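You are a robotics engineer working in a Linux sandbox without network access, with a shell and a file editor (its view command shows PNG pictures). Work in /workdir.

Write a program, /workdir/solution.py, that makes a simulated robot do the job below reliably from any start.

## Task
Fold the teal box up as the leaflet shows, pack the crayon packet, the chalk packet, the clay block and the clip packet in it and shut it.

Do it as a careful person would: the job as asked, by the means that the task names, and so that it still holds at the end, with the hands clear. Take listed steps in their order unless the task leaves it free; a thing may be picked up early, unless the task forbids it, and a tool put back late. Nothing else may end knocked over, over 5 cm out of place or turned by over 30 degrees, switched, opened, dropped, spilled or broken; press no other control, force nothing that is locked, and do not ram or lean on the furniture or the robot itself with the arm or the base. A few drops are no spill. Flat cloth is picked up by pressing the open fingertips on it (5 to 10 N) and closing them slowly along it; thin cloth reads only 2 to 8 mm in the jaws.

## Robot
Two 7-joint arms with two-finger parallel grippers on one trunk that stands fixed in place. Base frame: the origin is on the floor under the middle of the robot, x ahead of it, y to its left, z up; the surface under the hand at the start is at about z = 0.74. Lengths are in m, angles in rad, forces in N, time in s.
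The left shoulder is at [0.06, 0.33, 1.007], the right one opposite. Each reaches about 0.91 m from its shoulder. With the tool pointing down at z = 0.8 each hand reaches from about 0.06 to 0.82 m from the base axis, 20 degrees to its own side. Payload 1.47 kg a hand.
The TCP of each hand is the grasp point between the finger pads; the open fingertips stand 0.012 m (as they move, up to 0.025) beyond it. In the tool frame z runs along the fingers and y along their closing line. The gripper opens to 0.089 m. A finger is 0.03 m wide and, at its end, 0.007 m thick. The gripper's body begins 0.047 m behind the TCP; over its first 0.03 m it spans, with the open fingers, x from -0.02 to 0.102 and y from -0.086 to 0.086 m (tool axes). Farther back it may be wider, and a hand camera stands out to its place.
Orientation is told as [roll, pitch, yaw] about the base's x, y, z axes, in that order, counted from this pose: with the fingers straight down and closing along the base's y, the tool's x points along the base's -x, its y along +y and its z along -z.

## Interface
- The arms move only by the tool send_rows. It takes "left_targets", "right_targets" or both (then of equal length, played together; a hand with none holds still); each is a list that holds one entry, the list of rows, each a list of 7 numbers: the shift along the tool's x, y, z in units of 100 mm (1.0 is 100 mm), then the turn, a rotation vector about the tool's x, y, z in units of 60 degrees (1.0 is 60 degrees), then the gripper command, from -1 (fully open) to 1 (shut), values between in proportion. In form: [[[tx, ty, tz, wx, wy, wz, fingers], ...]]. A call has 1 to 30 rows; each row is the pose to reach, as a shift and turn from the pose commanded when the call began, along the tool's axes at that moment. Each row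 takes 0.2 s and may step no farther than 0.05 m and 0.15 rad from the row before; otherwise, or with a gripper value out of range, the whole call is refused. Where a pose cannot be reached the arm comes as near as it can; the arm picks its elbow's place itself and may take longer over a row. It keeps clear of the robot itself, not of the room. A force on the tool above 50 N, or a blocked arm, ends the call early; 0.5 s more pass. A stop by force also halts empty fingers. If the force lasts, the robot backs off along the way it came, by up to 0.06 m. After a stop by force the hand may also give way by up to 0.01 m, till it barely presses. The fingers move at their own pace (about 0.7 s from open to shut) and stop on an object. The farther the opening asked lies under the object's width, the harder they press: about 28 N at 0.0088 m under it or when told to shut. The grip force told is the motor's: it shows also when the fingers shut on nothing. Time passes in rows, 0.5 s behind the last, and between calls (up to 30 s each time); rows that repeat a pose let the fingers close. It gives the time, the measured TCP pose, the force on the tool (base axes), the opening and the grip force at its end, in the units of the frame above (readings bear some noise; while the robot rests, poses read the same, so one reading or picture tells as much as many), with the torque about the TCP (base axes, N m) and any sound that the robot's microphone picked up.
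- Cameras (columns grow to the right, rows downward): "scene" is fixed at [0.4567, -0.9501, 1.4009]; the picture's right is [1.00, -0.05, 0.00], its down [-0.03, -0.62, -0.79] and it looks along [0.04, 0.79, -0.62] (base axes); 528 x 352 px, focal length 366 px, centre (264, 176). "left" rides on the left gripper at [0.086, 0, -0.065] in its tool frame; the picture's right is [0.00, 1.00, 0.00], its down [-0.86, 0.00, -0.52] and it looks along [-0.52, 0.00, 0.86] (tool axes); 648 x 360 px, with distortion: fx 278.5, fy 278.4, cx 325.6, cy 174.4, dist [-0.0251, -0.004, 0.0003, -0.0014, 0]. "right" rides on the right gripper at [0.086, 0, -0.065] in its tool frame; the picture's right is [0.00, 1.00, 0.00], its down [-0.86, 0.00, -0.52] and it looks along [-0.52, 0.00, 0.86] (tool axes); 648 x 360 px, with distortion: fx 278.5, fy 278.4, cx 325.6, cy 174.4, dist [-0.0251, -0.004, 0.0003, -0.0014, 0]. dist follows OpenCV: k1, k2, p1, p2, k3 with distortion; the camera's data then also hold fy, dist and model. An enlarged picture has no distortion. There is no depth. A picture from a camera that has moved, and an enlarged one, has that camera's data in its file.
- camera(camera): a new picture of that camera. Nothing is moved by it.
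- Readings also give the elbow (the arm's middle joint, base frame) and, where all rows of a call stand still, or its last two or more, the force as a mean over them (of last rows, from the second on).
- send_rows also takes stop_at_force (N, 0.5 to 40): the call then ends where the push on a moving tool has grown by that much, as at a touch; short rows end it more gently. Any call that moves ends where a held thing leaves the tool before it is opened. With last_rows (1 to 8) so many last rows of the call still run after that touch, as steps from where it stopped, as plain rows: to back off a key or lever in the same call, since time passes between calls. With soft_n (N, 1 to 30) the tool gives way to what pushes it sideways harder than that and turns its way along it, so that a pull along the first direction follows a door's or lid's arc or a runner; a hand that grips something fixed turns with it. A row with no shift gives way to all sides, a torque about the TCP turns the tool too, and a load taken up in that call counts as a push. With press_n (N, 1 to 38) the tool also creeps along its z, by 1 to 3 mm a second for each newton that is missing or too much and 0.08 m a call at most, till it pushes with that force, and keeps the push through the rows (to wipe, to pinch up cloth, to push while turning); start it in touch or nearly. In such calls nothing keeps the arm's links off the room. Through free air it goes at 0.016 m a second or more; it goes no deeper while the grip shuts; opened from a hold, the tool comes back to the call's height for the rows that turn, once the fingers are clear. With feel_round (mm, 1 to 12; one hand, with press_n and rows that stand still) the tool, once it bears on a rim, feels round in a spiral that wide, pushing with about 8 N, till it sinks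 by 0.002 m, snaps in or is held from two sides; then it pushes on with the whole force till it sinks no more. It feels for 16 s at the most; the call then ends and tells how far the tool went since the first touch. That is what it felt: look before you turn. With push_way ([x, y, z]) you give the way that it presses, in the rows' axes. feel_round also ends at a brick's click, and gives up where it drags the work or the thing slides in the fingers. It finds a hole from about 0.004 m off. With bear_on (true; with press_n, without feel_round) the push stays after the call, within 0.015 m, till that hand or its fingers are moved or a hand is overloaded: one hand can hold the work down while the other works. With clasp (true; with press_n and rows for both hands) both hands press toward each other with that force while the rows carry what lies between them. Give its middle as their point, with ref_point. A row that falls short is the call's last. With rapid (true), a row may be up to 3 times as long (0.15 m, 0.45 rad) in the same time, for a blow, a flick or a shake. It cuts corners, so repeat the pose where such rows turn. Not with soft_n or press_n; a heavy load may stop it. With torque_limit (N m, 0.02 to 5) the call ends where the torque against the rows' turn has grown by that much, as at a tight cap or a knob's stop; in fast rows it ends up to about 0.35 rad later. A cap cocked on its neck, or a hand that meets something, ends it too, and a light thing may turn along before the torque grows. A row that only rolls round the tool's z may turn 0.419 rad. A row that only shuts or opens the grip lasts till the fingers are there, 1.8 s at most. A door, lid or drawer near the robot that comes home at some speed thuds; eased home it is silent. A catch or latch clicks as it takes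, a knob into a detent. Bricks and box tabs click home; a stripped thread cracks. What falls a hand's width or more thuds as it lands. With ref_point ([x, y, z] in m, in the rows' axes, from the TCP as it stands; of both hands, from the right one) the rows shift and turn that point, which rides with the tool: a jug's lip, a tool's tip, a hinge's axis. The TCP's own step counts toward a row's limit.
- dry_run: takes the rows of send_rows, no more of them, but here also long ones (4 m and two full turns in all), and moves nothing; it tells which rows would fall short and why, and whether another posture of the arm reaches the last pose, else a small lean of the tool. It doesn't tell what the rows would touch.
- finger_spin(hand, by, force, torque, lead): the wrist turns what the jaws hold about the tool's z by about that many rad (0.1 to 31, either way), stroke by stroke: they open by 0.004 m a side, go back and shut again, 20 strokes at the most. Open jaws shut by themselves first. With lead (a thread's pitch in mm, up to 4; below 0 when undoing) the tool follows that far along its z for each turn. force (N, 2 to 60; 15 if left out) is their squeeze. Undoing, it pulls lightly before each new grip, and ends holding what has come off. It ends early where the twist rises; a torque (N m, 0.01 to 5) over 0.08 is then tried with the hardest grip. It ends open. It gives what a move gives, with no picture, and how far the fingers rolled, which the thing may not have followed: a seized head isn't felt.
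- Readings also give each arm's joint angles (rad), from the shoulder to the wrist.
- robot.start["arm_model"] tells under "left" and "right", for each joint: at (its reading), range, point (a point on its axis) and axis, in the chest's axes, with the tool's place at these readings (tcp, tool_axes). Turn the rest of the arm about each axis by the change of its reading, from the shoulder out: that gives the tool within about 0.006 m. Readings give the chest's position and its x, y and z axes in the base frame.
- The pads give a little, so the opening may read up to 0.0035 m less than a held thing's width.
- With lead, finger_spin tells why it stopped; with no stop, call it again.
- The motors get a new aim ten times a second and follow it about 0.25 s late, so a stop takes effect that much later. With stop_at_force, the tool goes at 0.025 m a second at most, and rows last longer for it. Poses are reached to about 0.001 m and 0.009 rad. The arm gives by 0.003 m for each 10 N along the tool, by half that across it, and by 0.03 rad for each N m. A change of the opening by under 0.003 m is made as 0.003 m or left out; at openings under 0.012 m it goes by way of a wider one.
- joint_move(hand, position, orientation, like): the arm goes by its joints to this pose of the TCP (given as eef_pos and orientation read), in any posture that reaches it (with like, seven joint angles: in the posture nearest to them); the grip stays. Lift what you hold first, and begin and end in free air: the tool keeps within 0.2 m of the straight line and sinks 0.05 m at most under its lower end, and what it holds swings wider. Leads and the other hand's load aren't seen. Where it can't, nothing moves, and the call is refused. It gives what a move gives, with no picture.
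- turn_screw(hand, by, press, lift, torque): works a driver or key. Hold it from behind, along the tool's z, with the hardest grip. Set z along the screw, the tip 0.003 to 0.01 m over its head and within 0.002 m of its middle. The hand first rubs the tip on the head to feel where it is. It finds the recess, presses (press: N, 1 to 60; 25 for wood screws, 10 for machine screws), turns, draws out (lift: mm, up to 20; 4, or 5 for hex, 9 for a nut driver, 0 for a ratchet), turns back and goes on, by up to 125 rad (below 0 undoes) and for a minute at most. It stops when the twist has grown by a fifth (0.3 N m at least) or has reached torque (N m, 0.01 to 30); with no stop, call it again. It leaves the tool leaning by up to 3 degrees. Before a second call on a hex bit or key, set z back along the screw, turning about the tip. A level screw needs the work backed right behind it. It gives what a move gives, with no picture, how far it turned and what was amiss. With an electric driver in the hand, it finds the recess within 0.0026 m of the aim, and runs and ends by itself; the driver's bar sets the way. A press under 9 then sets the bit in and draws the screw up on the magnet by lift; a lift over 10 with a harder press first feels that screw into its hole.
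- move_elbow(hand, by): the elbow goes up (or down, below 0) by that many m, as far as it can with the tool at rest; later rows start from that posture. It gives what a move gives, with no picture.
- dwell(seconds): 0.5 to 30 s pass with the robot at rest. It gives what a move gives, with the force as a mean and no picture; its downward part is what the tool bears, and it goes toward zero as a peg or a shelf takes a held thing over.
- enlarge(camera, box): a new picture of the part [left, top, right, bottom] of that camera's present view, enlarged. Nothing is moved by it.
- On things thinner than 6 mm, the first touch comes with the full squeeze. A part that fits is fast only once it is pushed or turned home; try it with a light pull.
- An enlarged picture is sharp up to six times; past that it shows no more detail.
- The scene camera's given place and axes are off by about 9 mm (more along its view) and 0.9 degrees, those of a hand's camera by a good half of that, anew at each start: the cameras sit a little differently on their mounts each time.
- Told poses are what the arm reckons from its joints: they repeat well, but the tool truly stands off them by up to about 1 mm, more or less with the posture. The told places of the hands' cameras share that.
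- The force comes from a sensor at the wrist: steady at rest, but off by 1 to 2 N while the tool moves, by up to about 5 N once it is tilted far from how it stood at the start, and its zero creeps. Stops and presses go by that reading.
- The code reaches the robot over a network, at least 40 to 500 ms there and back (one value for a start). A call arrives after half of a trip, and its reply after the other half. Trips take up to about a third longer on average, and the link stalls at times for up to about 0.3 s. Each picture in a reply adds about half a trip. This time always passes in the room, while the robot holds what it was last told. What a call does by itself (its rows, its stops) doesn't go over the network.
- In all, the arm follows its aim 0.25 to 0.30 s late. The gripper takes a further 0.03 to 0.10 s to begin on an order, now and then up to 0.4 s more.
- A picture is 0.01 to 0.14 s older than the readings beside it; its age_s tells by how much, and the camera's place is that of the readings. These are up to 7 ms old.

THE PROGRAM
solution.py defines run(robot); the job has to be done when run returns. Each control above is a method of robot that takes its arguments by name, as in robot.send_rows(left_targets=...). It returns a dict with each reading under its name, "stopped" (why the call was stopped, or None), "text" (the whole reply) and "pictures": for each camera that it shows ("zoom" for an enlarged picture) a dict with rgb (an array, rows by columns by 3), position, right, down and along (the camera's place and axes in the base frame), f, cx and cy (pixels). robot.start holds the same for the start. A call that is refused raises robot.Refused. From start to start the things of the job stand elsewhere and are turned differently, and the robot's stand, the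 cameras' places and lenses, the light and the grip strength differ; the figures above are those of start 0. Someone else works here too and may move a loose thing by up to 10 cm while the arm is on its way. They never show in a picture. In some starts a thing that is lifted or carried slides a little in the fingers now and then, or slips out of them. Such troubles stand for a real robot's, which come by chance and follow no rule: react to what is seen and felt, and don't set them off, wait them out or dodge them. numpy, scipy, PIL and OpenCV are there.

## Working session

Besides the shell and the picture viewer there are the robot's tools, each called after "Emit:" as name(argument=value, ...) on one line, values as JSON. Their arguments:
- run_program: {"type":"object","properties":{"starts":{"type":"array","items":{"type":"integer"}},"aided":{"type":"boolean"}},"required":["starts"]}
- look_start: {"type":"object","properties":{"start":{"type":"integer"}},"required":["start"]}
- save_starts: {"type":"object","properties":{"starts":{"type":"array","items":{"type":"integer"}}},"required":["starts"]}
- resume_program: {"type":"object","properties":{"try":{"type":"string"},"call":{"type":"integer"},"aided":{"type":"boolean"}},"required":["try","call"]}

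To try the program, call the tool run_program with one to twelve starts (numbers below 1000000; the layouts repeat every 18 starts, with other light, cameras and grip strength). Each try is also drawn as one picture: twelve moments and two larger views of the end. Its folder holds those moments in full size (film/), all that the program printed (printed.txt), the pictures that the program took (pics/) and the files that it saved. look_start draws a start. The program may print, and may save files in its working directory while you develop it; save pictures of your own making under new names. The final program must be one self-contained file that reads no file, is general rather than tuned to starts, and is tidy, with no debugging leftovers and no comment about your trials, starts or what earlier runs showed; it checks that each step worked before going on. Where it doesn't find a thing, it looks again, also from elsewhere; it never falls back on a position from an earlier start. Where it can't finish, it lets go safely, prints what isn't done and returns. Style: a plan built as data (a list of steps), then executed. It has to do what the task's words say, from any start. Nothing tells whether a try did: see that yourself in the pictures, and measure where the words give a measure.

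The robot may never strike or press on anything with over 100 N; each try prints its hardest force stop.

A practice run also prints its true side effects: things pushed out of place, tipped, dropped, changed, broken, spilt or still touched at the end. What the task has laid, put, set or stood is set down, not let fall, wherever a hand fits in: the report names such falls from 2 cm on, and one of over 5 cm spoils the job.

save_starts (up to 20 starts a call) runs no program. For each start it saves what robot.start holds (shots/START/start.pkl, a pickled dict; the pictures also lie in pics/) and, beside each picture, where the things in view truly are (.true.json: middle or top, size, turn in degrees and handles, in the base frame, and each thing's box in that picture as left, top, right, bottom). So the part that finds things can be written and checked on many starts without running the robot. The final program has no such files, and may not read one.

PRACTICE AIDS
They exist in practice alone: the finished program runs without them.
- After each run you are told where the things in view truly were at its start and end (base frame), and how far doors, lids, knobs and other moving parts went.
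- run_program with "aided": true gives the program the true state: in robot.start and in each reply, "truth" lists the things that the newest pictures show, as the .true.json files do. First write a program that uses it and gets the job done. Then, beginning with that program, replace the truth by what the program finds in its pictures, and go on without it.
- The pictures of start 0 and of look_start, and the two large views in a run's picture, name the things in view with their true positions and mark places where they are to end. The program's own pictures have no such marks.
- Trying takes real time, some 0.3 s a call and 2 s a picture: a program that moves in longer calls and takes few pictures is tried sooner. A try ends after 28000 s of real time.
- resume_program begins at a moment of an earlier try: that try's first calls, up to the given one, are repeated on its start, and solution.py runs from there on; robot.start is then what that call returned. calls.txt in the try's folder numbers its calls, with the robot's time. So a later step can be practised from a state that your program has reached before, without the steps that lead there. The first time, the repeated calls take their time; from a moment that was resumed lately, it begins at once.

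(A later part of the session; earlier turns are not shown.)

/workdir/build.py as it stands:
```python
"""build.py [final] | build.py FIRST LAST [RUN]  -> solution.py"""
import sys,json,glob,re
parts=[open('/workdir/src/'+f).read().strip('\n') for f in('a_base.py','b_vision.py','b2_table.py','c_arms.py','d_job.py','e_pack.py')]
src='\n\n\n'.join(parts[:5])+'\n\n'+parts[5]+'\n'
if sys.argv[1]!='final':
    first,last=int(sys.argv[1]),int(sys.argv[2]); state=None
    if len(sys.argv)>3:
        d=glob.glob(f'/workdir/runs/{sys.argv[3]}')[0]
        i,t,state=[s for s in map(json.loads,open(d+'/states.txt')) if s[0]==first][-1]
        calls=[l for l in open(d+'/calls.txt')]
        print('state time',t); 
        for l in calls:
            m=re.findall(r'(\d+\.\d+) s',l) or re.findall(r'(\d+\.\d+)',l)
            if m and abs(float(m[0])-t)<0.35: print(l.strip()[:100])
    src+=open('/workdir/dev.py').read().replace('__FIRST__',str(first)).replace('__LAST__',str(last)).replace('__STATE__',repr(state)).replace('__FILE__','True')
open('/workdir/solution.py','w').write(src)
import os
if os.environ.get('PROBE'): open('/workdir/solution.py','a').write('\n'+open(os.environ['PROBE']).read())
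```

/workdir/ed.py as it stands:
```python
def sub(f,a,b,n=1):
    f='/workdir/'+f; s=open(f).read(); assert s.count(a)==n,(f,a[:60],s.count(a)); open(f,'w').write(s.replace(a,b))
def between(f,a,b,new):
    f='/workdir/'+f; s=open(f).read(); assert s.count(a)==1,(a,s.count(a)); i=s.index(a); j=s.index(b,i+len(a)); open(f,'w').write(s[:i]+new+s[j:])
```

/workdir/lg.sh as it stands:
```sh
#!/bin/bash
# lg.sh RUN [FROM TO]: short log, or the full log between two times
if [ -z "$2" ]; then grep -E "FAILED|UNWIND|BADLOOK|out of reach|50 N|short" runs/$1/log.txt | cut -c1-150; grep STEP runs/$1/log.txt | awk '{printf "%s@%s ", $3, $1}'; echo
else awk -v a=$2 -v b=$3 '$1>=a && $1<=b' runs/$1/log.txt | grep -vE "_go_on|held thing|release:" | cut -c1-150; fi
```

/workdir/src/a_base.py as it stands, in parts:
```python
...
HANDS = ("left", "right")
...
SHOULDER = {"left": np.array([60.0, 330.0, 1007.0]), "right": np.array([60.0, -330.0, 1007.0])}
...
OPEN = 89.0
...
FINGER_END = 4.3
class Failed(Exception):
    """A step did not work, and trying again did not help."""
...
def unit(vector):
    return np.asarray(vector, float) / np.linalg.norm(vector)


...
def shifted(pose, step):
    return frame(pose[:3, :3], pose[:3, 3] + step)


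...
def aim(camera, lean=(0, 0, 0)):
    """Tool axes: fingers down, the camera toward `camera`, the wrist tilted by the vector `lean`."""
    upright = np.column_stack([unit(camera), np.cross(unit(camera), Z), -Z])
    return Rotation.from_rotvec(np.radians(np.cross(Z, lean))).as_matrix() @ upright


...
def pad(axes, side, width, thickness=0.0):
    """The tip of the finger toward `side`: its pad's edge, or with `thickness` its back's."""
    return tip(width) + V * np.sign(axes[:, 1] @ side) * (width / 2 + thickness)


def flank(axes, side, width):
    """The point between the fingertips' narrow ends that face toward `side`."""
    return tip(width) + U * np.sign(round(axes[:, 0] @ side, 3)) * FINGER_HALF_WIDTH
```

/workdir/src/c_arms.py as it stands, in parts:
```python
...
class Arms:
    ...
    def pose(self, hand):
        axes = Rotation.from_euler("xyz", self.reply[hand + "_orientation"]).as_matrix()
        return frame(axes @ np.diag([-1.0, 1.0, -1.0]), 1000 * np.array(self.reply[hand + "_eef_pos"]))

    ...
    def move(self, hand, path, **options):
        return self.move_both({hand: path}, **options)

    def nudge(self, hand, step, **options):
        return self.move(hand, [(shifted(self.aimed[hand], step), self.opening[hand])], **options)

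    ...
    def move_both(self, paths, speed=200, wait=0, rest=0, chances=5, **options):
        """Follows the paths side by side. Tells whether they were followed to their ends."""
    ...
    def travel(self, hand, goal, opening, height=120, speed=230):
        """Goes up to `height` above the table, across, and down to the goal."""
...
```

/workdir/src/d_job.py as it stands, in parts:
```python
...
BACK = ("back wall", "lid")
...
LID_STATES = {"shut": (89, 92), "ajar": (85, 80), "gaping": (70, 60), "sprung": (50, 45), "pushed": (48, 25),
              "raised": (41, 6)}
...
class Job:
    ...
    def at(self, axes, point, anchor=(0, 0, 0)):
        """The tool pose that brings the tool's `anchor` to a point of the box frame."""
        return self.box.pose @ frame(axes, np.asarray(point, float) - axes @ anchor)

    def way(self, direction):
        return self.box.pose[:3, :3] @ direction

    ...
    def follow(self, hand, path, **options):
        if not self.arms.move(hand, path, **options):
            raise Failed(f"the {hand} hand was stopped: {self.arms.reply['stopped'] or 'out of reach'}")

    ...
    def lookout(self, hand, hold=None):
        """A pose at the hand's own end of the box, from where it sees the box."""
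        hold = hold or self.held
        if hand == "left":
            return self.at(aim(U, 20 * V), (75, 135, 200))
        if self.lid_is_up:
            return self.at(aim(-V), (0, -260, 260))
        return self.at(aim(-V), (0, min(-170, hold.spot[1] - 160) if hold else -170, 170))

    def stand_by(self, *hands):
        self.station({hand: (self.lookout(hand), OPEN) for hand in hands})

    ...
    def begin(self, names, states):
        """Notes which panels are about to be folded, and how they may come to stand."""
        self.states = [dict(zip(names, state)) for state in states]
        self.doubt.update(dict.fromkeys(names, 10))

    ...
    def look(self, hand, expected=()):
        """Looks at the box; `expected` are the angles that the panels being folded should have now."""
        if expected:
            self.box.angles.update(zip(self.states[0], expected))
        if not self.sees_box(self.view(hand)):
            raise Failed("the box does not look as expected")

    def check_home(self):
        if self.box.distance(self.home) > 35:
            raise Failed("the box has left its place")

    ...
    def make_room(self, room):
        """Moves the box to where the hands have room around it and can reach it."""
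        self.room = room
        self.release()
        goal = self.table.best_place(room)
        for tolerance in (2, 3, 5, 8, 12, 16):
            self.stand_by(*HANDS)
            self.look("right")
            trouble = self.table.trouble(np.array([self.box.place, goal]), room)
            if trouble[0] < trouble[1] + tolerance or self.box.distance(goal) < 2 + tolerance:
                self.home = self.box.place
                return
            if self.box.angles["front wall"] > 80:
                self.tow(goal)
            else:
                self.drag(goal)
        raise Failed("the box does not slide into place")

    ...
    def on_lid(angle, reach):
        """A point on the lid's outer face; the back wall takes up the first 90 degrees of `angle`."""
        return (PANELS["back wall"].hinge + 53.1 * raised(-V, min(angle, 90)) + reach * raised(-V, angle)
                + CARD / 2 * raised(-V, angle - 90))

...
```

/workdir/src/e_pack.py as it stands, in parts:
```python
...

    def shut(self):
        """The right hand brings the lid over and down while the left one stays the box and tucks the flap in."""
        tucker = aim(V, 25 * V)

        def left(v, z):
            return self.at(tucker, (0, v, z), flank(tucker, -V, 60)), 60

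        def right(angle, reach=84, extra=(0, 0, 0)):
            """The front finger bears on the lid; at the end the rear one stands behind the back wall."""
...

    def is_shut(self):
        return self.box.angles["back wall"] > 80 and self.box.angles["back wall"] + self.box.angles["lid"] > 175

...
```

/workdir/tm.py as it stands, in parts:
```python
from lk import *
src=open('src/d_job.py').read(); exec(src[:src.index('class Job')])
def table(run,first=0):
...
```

```bash
cd /workdir && ./lg.sh 058_start38 829 9999 | head -64 | cut -c1-140
```

```text
 829     >> stopped in row 2 (right hand): the force on the tool changed by as much as was asked; the commanded pose now lies on the row's l
 829    shut:1373 r 2.3 -45.0 66.1 w89.6 F -2 -1 4  STOP bw86 l78 f90
 829 FAILED 20 Failed("the right hand was stopped: stopped in row 2 (right hand): the force on the tool changed by as much as was asked; the
 831    let_go:1396 l -0.5 125.8 65.6 w65.9 F -0 0 -0   
 832    let_go:1397 l -0.9 125.8 102.1 w65.9 F -0 -0 -0   
 834    let_go:1396 r 2.5 -45.1 65.8 w89.3 F -1 -1 3   
 836    let_go:1397 r 2.0 -45.0 106.4 w88.9 F 1 0 -0   
 838    let_go:1399 l -1.0 226.2 102.0 w65.9 F 0 -0 -0   
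 846  BADLOOK #68 492.0 -75.6 282.1 | -4.0 30.4 -77.9 | e6.58 n12 m23581 f59/90 bw54/86 l45/78
 846  LOOK #68 495.3 -107.6 359.8 | -0.7 -1.6 -0.2 | e0.77 n180 m167 rs88/89 ls87/89 f59/90 bw88/86 l91/78
 855  LOOK #69 496.0 -105.9 360.0 | -0.0 0.1 0.0 | e1.09 n115 m0 f59/90 l78/78
 855 STEP 20 shut the lid #375
 857  LOOK #70 494.8 -109.1 359.8 | -1.2 -3.1 -0.2 | e0.65 n118 m0 f59/90 l74/78
 864    shut:1362 l 0.3 102.5 18.1 w60.1 F -0 0 -0   f63 lbe88
 873    shut:1364 r -0.7 -120.4 155.8 w88.9 F 1 -0 -0   bw57 l47
 877     >> stopped in row 9 (right hand): the force on the tool changed by as much as was asked; the commanded pose now lies on the row's l
 877    shut:1366 r 1.7 -88.8 101.0 w89.3 F 1 -2 1  STOP rbe91 bw66 l57
 877 FAILED 20 Failed("the right hand was stopped: stopped in row 9 (right hand): the force on the tool changed by as much as was asked; the
 879    let_go:1396 l 0.2 104.1 18.8 w65.9 F -0 1 -0   
 881    let_go:1397 l 0.3 103.8 102.1 w65.9 F -0 0 -0   lbe92
 883    let_go:1396 r 2.1 -87.6 100.9 w88.9 F -0 -1 0   
 884    let_go:1397 r 1.9 -87.8 110.7 w88.9 F 0 -0 0   rbe88 l55 lbe88
 886    let_go:1399 l 0.3 203.3 102.5 w65.9 F -0 0 -0   
 894  BADLOOK #72 498.7 -135.6 359.3 | 1.7 -31.6 0.3 | e6.85 n38 m6155 bw83/49 l69/45
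 894  BADLOOK #72 494.0 -203.8 360.4 | -3.0 -99.8 1.4 | e11.65 n20 m13463 bw89/49 l74/45
 899  BADLOOK #74 500.7 -124.4 365.6 | 3.7 -20.4 6.6 | e18.24 n9 m15080 bw83/49 l75/45
 899  LOOK #74 495.7 -104.3 359.1 | -1.3 -0.3 0.1 | e1.00 n114 m627 bw89/49 l92/45
 908  BADLOOK #75 496.5 -104.5 359.4 | -0.5 -0.5 0.4 | e7.62 n40 m0 bw49/49 l45/45
 908  BADLOOK #75 476.3 -103.9 400.6 | -20.7 0.1 41.6 | e4.31 n39 m5452 bw44/49 l48/45
 912    let_go:1396 l 74.8 130.3 188.3 w88.9 F -0 0 -0   bw49 l45
 913    let_go:1397 l 74.8 130.3 188.4 w88.9 F -0 0 -0   
 915    let_go:1396 r 0.2 -258.7 247.8 w88.9 F 0 0 -0   
 916    let_go:1397 r 0.2 -258.7 247.8 w88.9 F 0 0 -0   
 918    let_go:1399 l 73.1 230.0 188.5 w88.9 F -0 -1 0   
 925  BADLOOK #77 539.5 -127.8 359.6 | 42.5 -23.8 0.6 | e11.41 n33 m22972 bw81/49 l77/45
 925  LOOK #77 496.1 -104.8 359.2 | -0.9 -0.8 0.2 | e0.80 n137 m746 bw50/49 l48/45
 934  BADLOOK #78 496.8 -104.7 359.3 | -0.2 -0.7 0.3 | e7.57 n40 m0 
 934  BADLOOK #78 496.8 -104.2 359.3 | -0.2 -0.2 0.3 | e8.22 n40 m0 
 937    let_go:1396 l 75.0 129.8 188.9 w88.9 F -0 -0 -0   
 938    let_go:1397 l 75.0 129.8 188.9 w88.9 F -0 -0 -0   
 940    let_go:1396 r 0.4 -259.2 247.7 w88.9 F 0 -0 -0   
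 941    let_go:1397 r 0.3 -259.2 247.7 w88.9 F 0 -0 -1   
 943    let_go:1399 l 72.7 229.8 189.3 w88.9 F -0 0 -0   
 950  LOOK #80 496.8 -104.4 359.4 | -0.2 -0.4 0.4 | e1.11 n87 m0 l45/45
 958  BADLOOK #81 496.5 -104.2 359.4 | -0.5 -0.2 0.4 | e7.63 n40 m0 
 958  BADLOOK #81 496.5 -103.9 359.4 | -0.5 0.1 0.4 | e6.53 n41 m0 
 962    let_go:1396 l 74.8 129.9 188.5 w88.9 F -0 -0 -0   
 963    let_go:1397 l 74.9 129.9 188.5 w88.9 F -0 -0 -0   
 964    let_go:1396 r 0.0 -259.2 247.9 w88.9 F 0 -0 -0   
 965    let_go:1397 r 0.0 -259.2 247.9 w88.9 F 0 -0 -0   
 967    let_go:1399 l 73.5 229.5 188.5 w88.9 F -1 -0 -0   
 974  LOOK #83 497.0 -104.2 359.4 | -0.0 -0.2 0.4 | e1.11 n85 m0 
 983  BADLOOK #84 496.9 -104.6 359.4 | -0.1 -0.6 0.4 | e6.21 n41 m0 
 983  BADLOOK #84 496.9 -103.9 359.4 | -0.1 0.1 0.4 | e6.53 n41 m0 
 986    let_go:1396 l 75.0 130.1 188.9 w88.9 F -0 -0 -0   
 987    let_go:1397 l 75.0 130.1 188.9 w88.9 F -0 -0 -0   
 988    let_go:1396 r 0.3 -258.9 247.8 w88.9 F 0 -0 -0   
 990    let_go:1397 r 0.3 -258.9 247.8 w88.9 F 0 -0 0   
 991    let_go:1399 l 73.0 229.0 188.8 w88.9 F -0 -0 -0   
```

```bash
cd /workdir && python3 - <<'E'
from ed import *
between('src/e_pack.py','    def shut(self):','    def is_shut(self):','''    def over_lid(self, angle, reach=84, lean=None, width=OPEN, extra=(0, 0, 0)):
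        """The front finger bears on the lid; as that comes down, the rear one stands behind the back wall."""
        axes = aim(U, -(lean or np.interp(angle, (120, 159, 167, 176, 181), (40, 28, 20, 12, 7))) * V)
        thickness = np.interp(angle, (120, 150), (FINGER_END, 0))
        return self.at(axes, self.on_lid(angle, reach) + extra, pad(axes, V, width, thickness)), width

    def bring_lid_over(self):
        """The back wall must stand before the lid tips, or the wings land on the ears.

        A fresh crease between the two sees to that; with a soft one the push has to begin beside it.
        """
        hand = "right"
        if self.box.angles["lid"] < 20:
            start = min(45, self.box.angles["back wall"] + self.box.angles["lid"]) - 8
            self.arms.travel(hand, *self.over_lid(start, 134, extra=-45 * V), height=260)
            self.follow(hand, [self.over_lid(angle, 134) for angle in np.linspace(start, 92, 8)], speed=100)
            path = [self.over_lid(angle, np.interp(angle, (92, 112), (134, 84))) for angle in np.linspace(92, 159, 11)]
        else:
            self.arms.travel(hand, *self.over_lid(138, 14, 52, 28, -90 * V), height=260)
            path = [self.over_lid(*point) for point in ((138, 14, 52, 28), (146, 40, 44, 54), (153, 65, 35, 78), [159])]
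        self.follow(hand, path, speed=60, rest=1, stop_at_force=15)

    def shut(self):
        """The right hand brings the lid over and down while the left one stays the box and tucks the flap in."""
        tucker = aim(V, 25 * V)

        def left(v, z):
            return self.at(tucker, (0, v, z), flank(tucker, -V, 60)), 60

        self.begin(BACK, LID_STATES.values())
        self.stand_by("left")
        self.look("left")
        if not self.is_shut():
            self.check_home()
            self.arms.travel("left", *left(112, 70))
            self.follow("left", [left(94, 24), left(89, 24)], speed=60, stop_at_force=8)
            self.bring_lid_over()
            self.follow("left", [left(112, 34), left(112, 98), left(100, 101)], speed=100)
            if self.arms.move("left", [left(82, 88), left(67, 82)], speed=40, rest=1, stop_at_force=15):
                self.arms.move_both({"left": [left(71, 70), left(74, 66)],
                                     "right": [self.over_lid(167), self.over_lid(172)]},
                                    speed=20, rest=1, stop_at_force=15)
            self.arms.nudge("left", self.way(40 * V), speed=60)
            self.follow("right", [self.over_lid(172), self.over_lid(176)], speed=30, stop_at_force=15)
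            self.arms.move("right", [self.over_lid(181), self.over_lid(183.5)], speed=30, rest=10, stop_at_force=15)
            self.arms.nudge("right", self.way(60 * Z - 8 * V), speed=80)
            self.stand_by(*HANDS)
            self.box.angles["flap"] = 86
            self.look("left", LID_STATES["shut"])
            if not self.is_shut():
                raise Failed("the lid did not stay down")

''')
sub('src/d_job.py','''            self.look("right")
            trouble''','''            self.look("left" if self.lid_is_up else "right")
            trouble''')
E
python3 build.py 20 21 058_start38; grep -n "^3[67][0-9] " runs/058_start38/calls.txt | head -0; awk '$2>=828 && $2<=900' runs/058_start38/calls.txt | tr '\n' ';' | cut -c1-900
```

```text
state time 793.4
350 793.4 s send_rows
363 829.0 s send_rows;364 830.9 s send_rows;365 832.1 s send_rows;366 833.8 s send_rows;367 836.0 s send_rows;368 837.9 s send_rows;369 842.5 s send_rows;370 842.8 s camera;371 845.8 s send_rows;372 846.1 s camera;373 852.2 s send_rows;374 854.7 s send_rows;375 855.0 s camera;376 856.9 s send_rows;377 857.2 s camera;378 861.3 s send_rows;379 864.3 s send_rows;380 868.6 s send_rows;381 872.9 s send_rows;382 877.2 s send_rows;383 879.1 s send_rows;384 880.9 s send_rows;385 882.6 s send_rows;386 883.6 s send_rows;387 885.5 s send_rows;388 889.9 s send_rows;389 890.2 s camera;390 893.6 s send_rows;391 894.0 s camera;392 897.3 s send_rows;393 897.6 s camera;394 899.4 s send_rows;395 899.8 s camera;
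```

Emit:
resume_program(try="058_start38", call=387, aided=true)

```text
start 38: the program ran to its end; ended at 960 s after 30 calls; force stops 0; side effects: none; picture: runs/065_start38/film.png
truly, at the start (base frame, m): teal box middle [0.564, -0.101, 0.741], turned 166.0 degrees; crayon packet middle [0.672, 0.186, 0.757], turned 69.0 degrees; teal box inside top [0.564, -0.102, 0.743], turned 166.0 degrees; chalk packet middle [0.705, 0.27, 0.759], turned 69.0 degrees; clay block middle [0.551, 0.234, 0.758], turned 69.0 degrees; clip packet middle [0.584, 0.318, 0.758], turned 69.0 degrees; teal box right side middle [0.44, -0.069, 0.741], turned to 0.0 degrees (shut 90.0, open 0.0); teal box right back ear middle [0.412, -0.178, 0.741], turned to 0.0 degrees (shut 90.0, open 0.0); teal box back wall middle [0.536, -0.211, 0.741], turned to -0.0 degrees (shut 90.0, open 0.0); teal box right front ear middle [0.468, 0.04, 0.741], turned to -0.0 degrees (shut 90.0, open 0.0); teal box right lid wing middle [0.395, -0.289, 0.741], turned to 0.0 degrees (shut 90.0, open 0.0); teal box front wall middle [0.592, 0.009, 0.741], turned to -0.0 degrees (shut 90.0, open 0.0); teal box lid middle [0.509, -0.315, 0.741], turned to 0.0 degrees (shut 90.0, open 0.0); teal box wall top middle [0.599, 0.038, 0.741], turned to -0.0 degrees (shut 90.0, open 0.0); order board middle [0.628, 0.252, 0.744], turned 69.0 degrees; teal box left side middle [0.688, -0.132, 0.741], turned to 0.0 degrees (shut 90.0, open 0.0)
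truly, at the end (base frame, m): teal box middle [0.497, -0.106, 0.741], turned 179.0 degrees; teal box wall top middle [0.498, -0.022, 0.795], turned to 83.6 degrees (shut 90.0, open 0.0); teal box front wall middle [0.498, -0.019, 0.768], turned to 89.5 degrees (shut 90.0, open 0.0); teal box inner wall middle [0.498, -0.026, 0.769], turned to 95.6 degrees (shut 90.0, open 0.0); teal box lid flap middle [0.498, -0.03, 0.766], turned to 85.2 degrees (shut 90.0, open 0.0); teal box lid middle [0.497, -0.113, 0.791], turned to 94.6 degrees (shut 90.0, open 0.0); teal box left side middle [0.599, -0.107, 0.768], turned to 89.7 degrees (shut 90.0, open 0.0); teal box left lid wing middle [0.594, -0.111, 0.77], turned to 91.0 degrees (shut 90.0, open 0.0); teal box right lid wing middle [0.4, -0.109, 0.77], turned to 90.1 degrees (shut 90.0, open 0.0); teal box right side middle [0.395, -0.104, 0.768], turned to 89.7 degrees (shut 90.0, open 0.0); teal box back wall middle [0.496, -0.193, 0.768], turned to 87.8 degrees (shut 90.0, open 0.0); order board middle [0.628, 0.252, 0.744], turned 69.0 degrees; box leaflet middle [0.838, -0.157, 0.873], turned -92.0 degrees
truly, parts that move: teal box right side turns from 90 (shut) to 0 (open) degrees: 0 at the start, 0 to 145.2 on the way, 89.7 at the end; teal box right back ear turns from 90 (shut) to 0 (open) degrees: 0 at the start, -24.9 to 150.6 on the way, 89.7 at the end; teal box back wall turns from 90 (shut) to 0 (open) degrees: -0 at the start, -0.3 to 90.5 on the way, 87.8 at the end; teal box right front ear turns from 90 (shut) to 0 (open) degrees: -0 at the start, -24.9 to 149.8 on the way, 89.6 at the end; teal box right lid wing turns from 90 (shut) to 0 (open) degrees: 0 at the start, 0 to 153.6 on the way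, 90.1 at the end; teal box front wall turns from 90 (shut) to 0 (open) degrees: -0 at the start, -0.1 to 90.5 on the way, 89.5 at the end; teal box lid turns from 90 (shut) to 0 (open) degrees: 0 at the start, -0.9 to 94.6 on the way, 94.6 at the end; teal box wall top turns from 90 (shut) to 0 (open) degrees: -0 at the start, -0.3 to 97.8 on the way, 83.6 at the end
Could not shut the lid: the box does not look as expected
The box is folded, packed and shut.
```

```bash
cd /workdir && ./lg.sh 065_start38 0 9999 | head -50 | cut -c1-140; ./lg.sh 058_start39 40 200 | head -50;  grep -E " 1 " runs/058_start39/joints.txt | head -20
```

```text
 886 STEP 20 shut the lid #0
 889  BADLOOK #1 495.8 -106.5 359.3 | -1.2 -2.5 0.3 | e0.69 n87 m5200 bw74/66 l80/55
 889  BADLOOK #1 417.2 -327.9 325.2 | -79.8 -223.9 -33.8 | e15.29 n19 m0 bw83/66 l79/55
 889 FAILED 20 Failed('the box does not look as expected')
 893    let_go:1408 l 75.0 130.8 188.2 w88.9 F -0 0 -0   l55 bw66 lw91 rw90 lbe88 rbe88 f62 wt84 ls89 rs89
 894    let_go:1409 l 75.0 130.8 188.2 w88.9 F -0 0 -0   
 896    let_go:1408 r 0.2 -85.7 110.5 w88.9 F 0 0 -0   
 897    let_go:1409 r 0.2 -85.7 110.5 w88.9 F 0 0 0   
 899    let_go:1411 l 74.9 231.1 188.4 w88.9 F -0 0 -0   
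 905  BADLOOK #3 495.5 -136.2 322.4 | -1.5 -32.2 -36.6 | e7.20 n7 m15210 bw89/49 l92/45
 905  LOOK #3 496.3 -104.8 359.1 | -0.7 -0.8 0.1 | e0.93 n145 m0 bw69/49 l52/45
 914  LOOK #4 495.6 -106.4 359.2 | -1.4 -2.4 0.2 | e0.58 n156 m0 rs91/89 bw49/49 l47/45
 914 STEP 20 shut the lid #14
 916  LOOK #5 495.5 -106.5 359.3 | -1.5 -2.5 0.3 | e0.58 n153 m0 
 924    shut:1377 l 0.1 102.9 17.7 w60.1 F 0 2 1   l45 bw49 lfe90 fw90 iw96 rfe90
 936    bring_lid_over:1362 r -0.2 -47.9 65.8 w88.9 F 1 -0 0   l68 bw90 lbe90
 938    shut:1379 l -0.8 113.5 94.7 w60.1 F -0 0 -0   
 940    shut:1380 l 0.0 81.4 75.4 w60.1 F 0 3 1   l72 bw87 f105
 943    shut:1381 l -0.9 88.3 57.9 w60.1 F -0 3 -2   l82 f95
 943    shut:1381 r 0.7 -46.6 58.9 w89.6 F -1 -3 5   
 944    shut:1384 l -0.6 127.5 59.5 w60.1 F -1 0 -0   f92
 946    shut:1385 r -0.3 -46.1 53.8 w89.3 F -0 -1 1   l88
 949    shut:1386 r -0.1 -46.5 46.3 w88.9 F 1 1 3   l95 f85
 951    shut:1387 r -0.4 -55.0 106.1 w88.9 F 1 1 -1   
 959  LOOK #6 495.6 -108.4 359.0 | -1.4 -2.4 -0.0 | e0.63 n141 m0 rs93/90
  41     >> left hand out of reach, approached as far as the arm can: row 3 (row 3: the arm is stretched; short by 0.006 m and 0.035 rad)
  42     >> left hand out of reach, approached as far as the arm can: row 1 (row 1: the arm is stretched; short by 0.011 m and 0.07 rad)
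  43     >> left hand out of reach, approached as far as the arm can: row 1 (row 1: the arm is stretched; short by 0.012 m and 0.052 rad)
  43     >> left hand out of reach, approached as far as the arm can: row 1 (row 1: the arm is stretched; short by 0.022 m and 0.122 rad)
  44     >> left hand out of reach, approached as far as the arm can: row 1 (row 1: the arm is stretched; short by 0.021 m and 0.122 rad)
  45     >> left hand out of reach, approached as far as the arm can: row 1 (row 1: the arm is stretched; short by 0.021 m and 0.122 rad)
  45    _play:641 l 16.2 119.3 169.2 w88.7 F -0 0 0  STOP 
  45    _play:641 l 16.2 119.3 169.2 w88.7 F -0 0 0  STOP 
  45    _play:641 l 16.2 119.3 169.2 w88.7 F -0 0 0  STOP 
  45    _play:641 l 16.2 119.3 169.2 w88.7 F -0 0 0  STOP 
  45    _play:641 l 16.2 119.3 169.2 w88.7 F -0 0 0  STOP 
  45 FAILED 1 Failed('the left hand did not get through')
  46    let_go:1396 l 16.3 119.2 169.3 w88.7 F -0 0 0   
  47    let_go:1397 l 16.3 119.2 169.3 w88.7 F -0 0 0   
  49    let_go:1396 r -3.0 -165.2 157.5 w88.7 F -0 0 0   
  49    let_go:1397 r -3.0 -165.2 157.5 w88.7 F -0 0 0   
  51    let_go:1399 l -36.9 203.8 169.6 w88.7 F 0 0 0   
  58  LOOK #10 458.6 -298.1 328.0 | 1.6 0.9 0.0 | e0.32 n222 m0 
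  67     >> left hand out of reach, approached as far as the arm can: row 11 (row 11: the arm is stretched; short by 0.014 m and 0.017 rad)
  68     >> left hand out of reach, approached as far as the arm can: row 1 (row 1: the arm is stretched; short by 0.026 m and 0.052 rad)
  69     >> left hand out of reach, approached as far as the arm can: row 1 (row 1: the arm is stretched; short by 0.026 m and 0.052 rad)
  70     >> left hand out of reach, approached as far as the arm can: row 1 (row 1: the arm is stretched; short by 0.026 m and 0.052 rad)
  70     >> left hand out of reach, approached as far as the arm can: row 1 (row 1: the arm is stretched; short by 0.026 m and 0.052 rad)
  71     >> left hand out of reach, approached as far as the arm can: row 1 (row 1: the arm is stretched; short by 0.026 m and 0.052 rad)
  71    _play:641 l 37.5 164.7 201.6 w88.7 F 0 0 0  STOP 
  71    _play:641 l 37.5 164.7 201.6 w88.7 F 0 0 0  STOP 
  71    _play:641 l 37.5 164.7 201.6 w88.7 F 0 0 0  STOP 
  71    _play:641 l 37.5 164.7 201.6 w88.7 F 0 0 0  STOP 
  71    _play:641 l 37.5 164.7 201.6 w88.7 F 0 0 0  STOP 
  73    let_go:1396 l 37.6 164.8 201.8 w88.7 F 0 0 0   
  74    let_go:1397 l 37.6 164.8 201.8 w88.7 F 0 0 0   
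  75    let_go:1396 r -0.4 -170.5 157.7 w88.7 F -0 0 0   
  76    let_go:1397 r -0.4 -170.5 157.7 w88.7 F -0 0 0   
  78    let_go:1399 l -15.5 249.1 201.4 w88.7 F 0 1 0   
  85  LOOK #12 458.4 -297.8 328.0 | 1.4 1.2 0.0 | e0.32 n222 m0 
  95     >> left hand out of reach, approached as far as the arm can: row 11 (row 11: the arm is stretched; short by 0.015 m and 0.035 rad)
  96     >> left hand out of reach, approached as far as the arm can: row 1 (row 1: the arm is stretched; short by 0.026 m and 0.052 rad)
  97     >> left hand out of reach, approached as far as the arm can: row 1 (row 1: the arm is stretched; short by 0.027 m and 0.052 rad)
  98     >> left hand out of reach, approached as far as the arm can: row 1 (row 1: the arm is stretched; short by 0.025 m and 0.052 rad)
  99     >> left hand out of reach, approached as far as the arm can: row 1 (row 1: the arm is stretched; short by 0.025 m and 0.052 rad)
 100     >> left hand out of reach, approached as far as the arm can: row 1 (row 1: the arm is stretched; short by 0.025 m and 0.052 rad)
 100    _play:641 l 38.1 163.2 201.5 w88.7 F -0 0 0  STOP 
 100    _play:641 l 38.1 163.2 201.5 w88.7 F -0 0 0  STOP 
 100    _play:641 l 38.1 163.2 201.5 w88.7 F -0 0 0  STOP 
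 100    _play:641 l 38.1 163.2 201.5 w88.7 F -0 0 0  STOP 
 100    _play:641 l 38.1 163.2 201.5 w88.7 F -0 0 0  STOP 
 101    let_go:1396 l 38.1 163.2 201.6 w88.7 F -0 1 0   
 102    let_go:1397 l 38.1 163.2 201.6 w88.7 F -0 1 0   
 103    let_go:1396 r -0.6 -170.6 158.0 w88.7 F -0 0 0   
 104    let_go:1397 r -0.6 -170.6 158.0 w88.7 F -0 0 0   
  45 1 move_both:594 l 41 68 26 21 -16 90 36 | tcp 536 -204 921 | elb 264 124 1074 | cam -14 REACH
  45 1 move_both:594 l 41 68 26 21 -16 90 36 | tcp 536 -204 921 | elb 264 124 1074 | cam -14 REACH
  45 1 move_both:594 l 41 68 26 21 -16 90 36 | tcp 536 -204 921 | elb 264 124 1074 | cam -14 REACH
  45 1 move_both:594 l 41 68 26 21 -16 90 36 | tcp 536 -204 921 | elb 264 124 1074 | cam -14 REACH
  45 1 move_both:594 l 41 68 26 21 -16 90 36 | tcp 536 -204 921 | elb 264 124 1074 | cam -14 REACH
  45 1 settle:691 l 41 68 26 21 -16 90 36 | tcp 536 -204 921 | elb 264 124 1074 | cam -14 REACH
  54 1 overview:795 l 6 -32 9 137 -4 44 17 | tcp 480 230 1090 | elb -51 333 1283 | cam -0 
  58 1 overview:795 r 39 -37 -17 139 -28 51 36 | tcp 460 -230 1090 | elb -36 -427 1272 | cam -0 
  64 1 settle:691 r 3 -26 -22 150 -12 55 111 | tcp 368 -443 910 | elb -21 -354 1292 | cam -122 
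  71 1 move_both:594 l 35 67 23 20 -6 89 14 | tcp 579 -175 953 | elb 284 148 1079 | cam -29 REACH
  71 1 move_both:594 l 35 67 23 20 -6 89 14 | tcp 579 -175 953 | elb 284 148 1079 | cam -29 REACH
  71 1 move_both:594 l 35 67 23 20 -6 89 14 | tcp 579 -175 953 | elb 284 148 1079 | cam -29 REACH
  71 1 move_both:594 l 35 67 23 20 -6 89 14 | tcp 579 -175 953 | elb 284 148 1079 | cam -29 REACH
  71 1 move_both:594 l 35 67 23 20 -6 89 14 | tcp 579 -175 953 | elb 284 148 1079 | cam -29 REACH
  71 1 settle:691 l 35 67 23 20 -6 89 14 | tcp 579 -175 953 | elb 284 148 1079 | cam -29 REACH
  80 1 overview:795 l 6 -32 9 137 -4 44 17 | tcp 479 230 1089 | elb -50 334 1284 | cam -0 
  85 1 overview:795 r 38 -37 -16 139 -28 50 36 | tcp 459 -230 1090 | elb -38 -426 1271 | cam 0 
  91 1 settle:691 r 2 -26 -21 150 -11 55 111 | tcp 368 -442 910 | elb -22 -352 1292 | cam -122 
 100 1 move_both:594 l 35 66 21 21 -3 88 14 | tcp 578 -176 953 | elb 284 150 1083 | cam -29 REACH
 100 1 move_both:594 l 35 66 21 21 -3 88 14 | tcp 578 -176 953 | elb 284 150 1083 | cam -29 REACH
```

```bash
cd /workdir && for r in 049_start3 049_start13 051_start31; do echo == $r; awk '/STEP 2 /{exit} /STEP 1 /{f=1} f' runs/$r/log.txt | cut -c1-130 | head -24; done; echo; for r in runs/05[18]_start*; do echo $r $(grep -c "out of reach" $r/log.txt) $(awk '/STEP/{s=$3} /out of reach/{print s substr($3,1,1)}' $r/log.txt | sort | uniq -c | tr -s ' \n' ' '); done
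```

```text
== 049_start3
  43 STEP 1 slide the blank clear #19
  46     >> left hand out of reach, approached as far as the arm can: row 3 (row 3: the arm is stretched; short by 0.006 m and 0.0
  48  LOOK #9 458.6 -298.5 328.0 | 1.6 0.5 -0.0 | e0.46 n142 m0 
  58    slide:883 l -0.1 26.7 14.8 w29.7 F 0 0 0   
  58    slide:883 r -0.4 -206.8 14.0 w29.7 F -0 -0 1   
  68    slide:891 l 1.8 23.9 9.5 w29.9 F 2 -2 8 off7  
  68    slide:891 r 0.3 -212.8 8.5 w30.8 F -6 -6 18 off8  
  69     >> held thing in row 3 (right hand):
  70    _go_on:610 l -0.6 26.7 75.7 w29.7 F 0 0 0   
  70    _go_on:610 r -0.2 -205.9 75.9 w29.7 F -0 0 1   
  70    slide:892 l -0.6 26.7 75.7 w29.7 F 0 0 0   
  70    slide:892 r -0.2 -205.9 75.9 w29.7 F -0 0 1   
  77  LOOK #10 461.2 -229.1 344.4 | 0.2 0.9 0.4 | e0.58 n87 m0 
  86    slide:883 l -0.7 26.6 13.5 w29.7 F 0 0 0   
  86    slide:883 r 0.1 -206.2 14.6 w29.9 F -0 -0 1   
  91    slide:891 l 4.3 25.1 9.8 w29.9 F 4 -0 8 off8  
  91    slide:891 r 0.4 -211.4 8.5 w30.4 F -5 -6 16 off7  
  93     >> held thing in row 3 (right hand):
  94    _go_on:610 l -0.5 26.6 76.4 w29.7 F 0 0 0   
  94    _go_on:610 r 0.0 -206.4 75.3 w29.2 F -0 0 1   
  94    slide:892 l -0.5 26.6 76.4 w29.7 F 0 0 0   
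  94    slide:892 r 0.0 -206.4 75.3 w29.2 F -0 0 1   
 100  BADLOOK #11 429.0 -216.5 355.0 | -27.0 1.5 7.0 | e1.33 n56 m6489 
 100  LOOK #11 457.2 -216.8 348.0 | 1.2 1.2 0.0 | e0.43 n168 m0 
== 049_start13
  37 STEP 1 slide the blank clear #19
  41  LOOK #9 571.3 -253.9 11.3 | 0.3 0.1 0.3 | e0.38 n198 m0 
  49    slide:883 l -0.5 27.2 13.7 w29.5 F 0 -0 0   
  49    slide:883 r -0.5 -207.1 13.6 w29.5 F -0 0 0   
  60    slide:891 l 2.6 26.5 8.2 w30.0 F 3 1 6 off6  
  60    slide:891 r 3.3 -208.4 8.7 w30.5 F 3 -0 8 off6  
  61    slide:892 l 0.2 27.1 76.2 w29.5 F -0 0 1   
  61    slide:892 r -0.4 -207.1 76.2 w29.5 F 0 0 -0   
  67  LOOK #10 518.7 -263.9 6.1 | -0.3 1.1 0.1 | e0.39 n209 m0 
  75    slide:883 l -0.5 26.5 14.1 w29.5 F 0 -0 1   
  75    slide:883 r -0.6 -207.0 14.0 w29.5 F -0 1 0   
  80    slide:891 l 2.8 26.7 8.4 w30.0 F 3 0 6 off6  
  80    slide:891 r 4.4 -208.8 8.9 w30.5 F 4 -0 9 off7  
  82    slide:892 l -0.8 26.8 76.5 w29.5 F 1 0 0   
  82    slide:892 r -0.5 -206.4 76.5 w29.5 F -0 1 0   
  87  LOOK #11 496.4 -265.9 3.4 | 0.4 1.1 0.4 | e0.39 n164 m0 
  96    slide:883 l -0.7 26.7 14.2 w30.5 F 0 -0 1   
  96    slide:883 r -0.8 -207.1 14.0 w29.5 F 0 0 0   
  99    slide:891 l 2.1 26.2 8.7 w30.5 F 2 1 7 off6  
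  99    slide:891 r 3.8 -208.8 9.1 w30.5 F 4 0 9 off7  
 100    slide:892 l -0.7 27.1 76.6 w30.5 F 0 -0 0   
 100    slide:892 r -0.6 -206.8 76.4 w29.5 F -0 0 0   
 106  LOOK #12 486.5 -266.1 2.2 | 0.5 0.9 0.2 | e0.43 n146 m0 
== 051_start31
  44 STEP 1 slide the blank clear #19
  49  LOOK #9 570.3 -254.0 11.1 | -0.7 -0.0 0.1 | e0.38 n192 m0 
  57    drag:905 l -0.3 169.9 7.6 w60.0 F -0 -0 0   
  57    drag:905 r -0.4 -320.9 7.8 w60.0 F 0 -0 0   
  58    drag:907 l -0.2 167.8 2.1 w60.4 F -0 -0 4 off4  
  58    drag:907 r 0.3 -320.8 3.4 w60.8 F -2 2 10 off5  
  69    _play:594 l -77.5 185.8 1.2 w60.8 F 1 -1 5 off4  
  69    _play:594 r -179.3 -292.3 2.9 w61.2 F 4 -0 8 off6  
  69    slide:891 l -77.5 185.8 1.2 w60.8 F 1 -1 5 off4  
  69    slide:891 r -179.3 -292.3 2.9 w61.2 F 4 -0 8 off6  
  70     >> held thing in row 3 (right hand):
  72    _play:594 l -0.5 170.7 69.3 w60.0 F -0 -0 -0   
  72    _play:594 r 0.1 -320.2 70.3 w60.0 F -0 0 0   
  72    drag:909 l -0.5 170.7 69.3 w60.0 F -0 -0 -0   
  72    drag:909 r 0.1 -320.2 70.3 w60.0 F -0 0 0   
  76  LOOK #10 484.1 -255.0 5.7 | -0.9 -0.0 -0.3 | e0.41 n151 m0 

runs/051_start18 64 64 8l
runs/051_start20 0
runs/051_start23 0
runs/051_start26 0
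runs/051_start28 1 1 20l
runs/051_start29 0
runs/051_start31 0
runs/051_start32 0
runs/058_start36 0
runs/058_start37 0
runs/058_start38 0
runs/058_start39 36 36 1l
runs/058_start40 0
runs/058_start41 0
runs/058_start42 0
runs/058_start43 0
```

```bash
cd /workdir && python3 - <<'E'
from ed import *
sub('src/d_job.py','''            return self.at(aim(U, 20 * V), (75, 135, 200))
''','''            pose = self.at(aim(U, 20 * V), (75, 135, 200))
            stretch = (pose[:3, 3] - SHOULDER[hand]) * (1, 1, 0)
            return shifted(pose, min(0, 690 - np.linalg.norm(stretch)) * unit(stretch))
''')
E
python3 build.py 0 21
```

```text
(no output)
```

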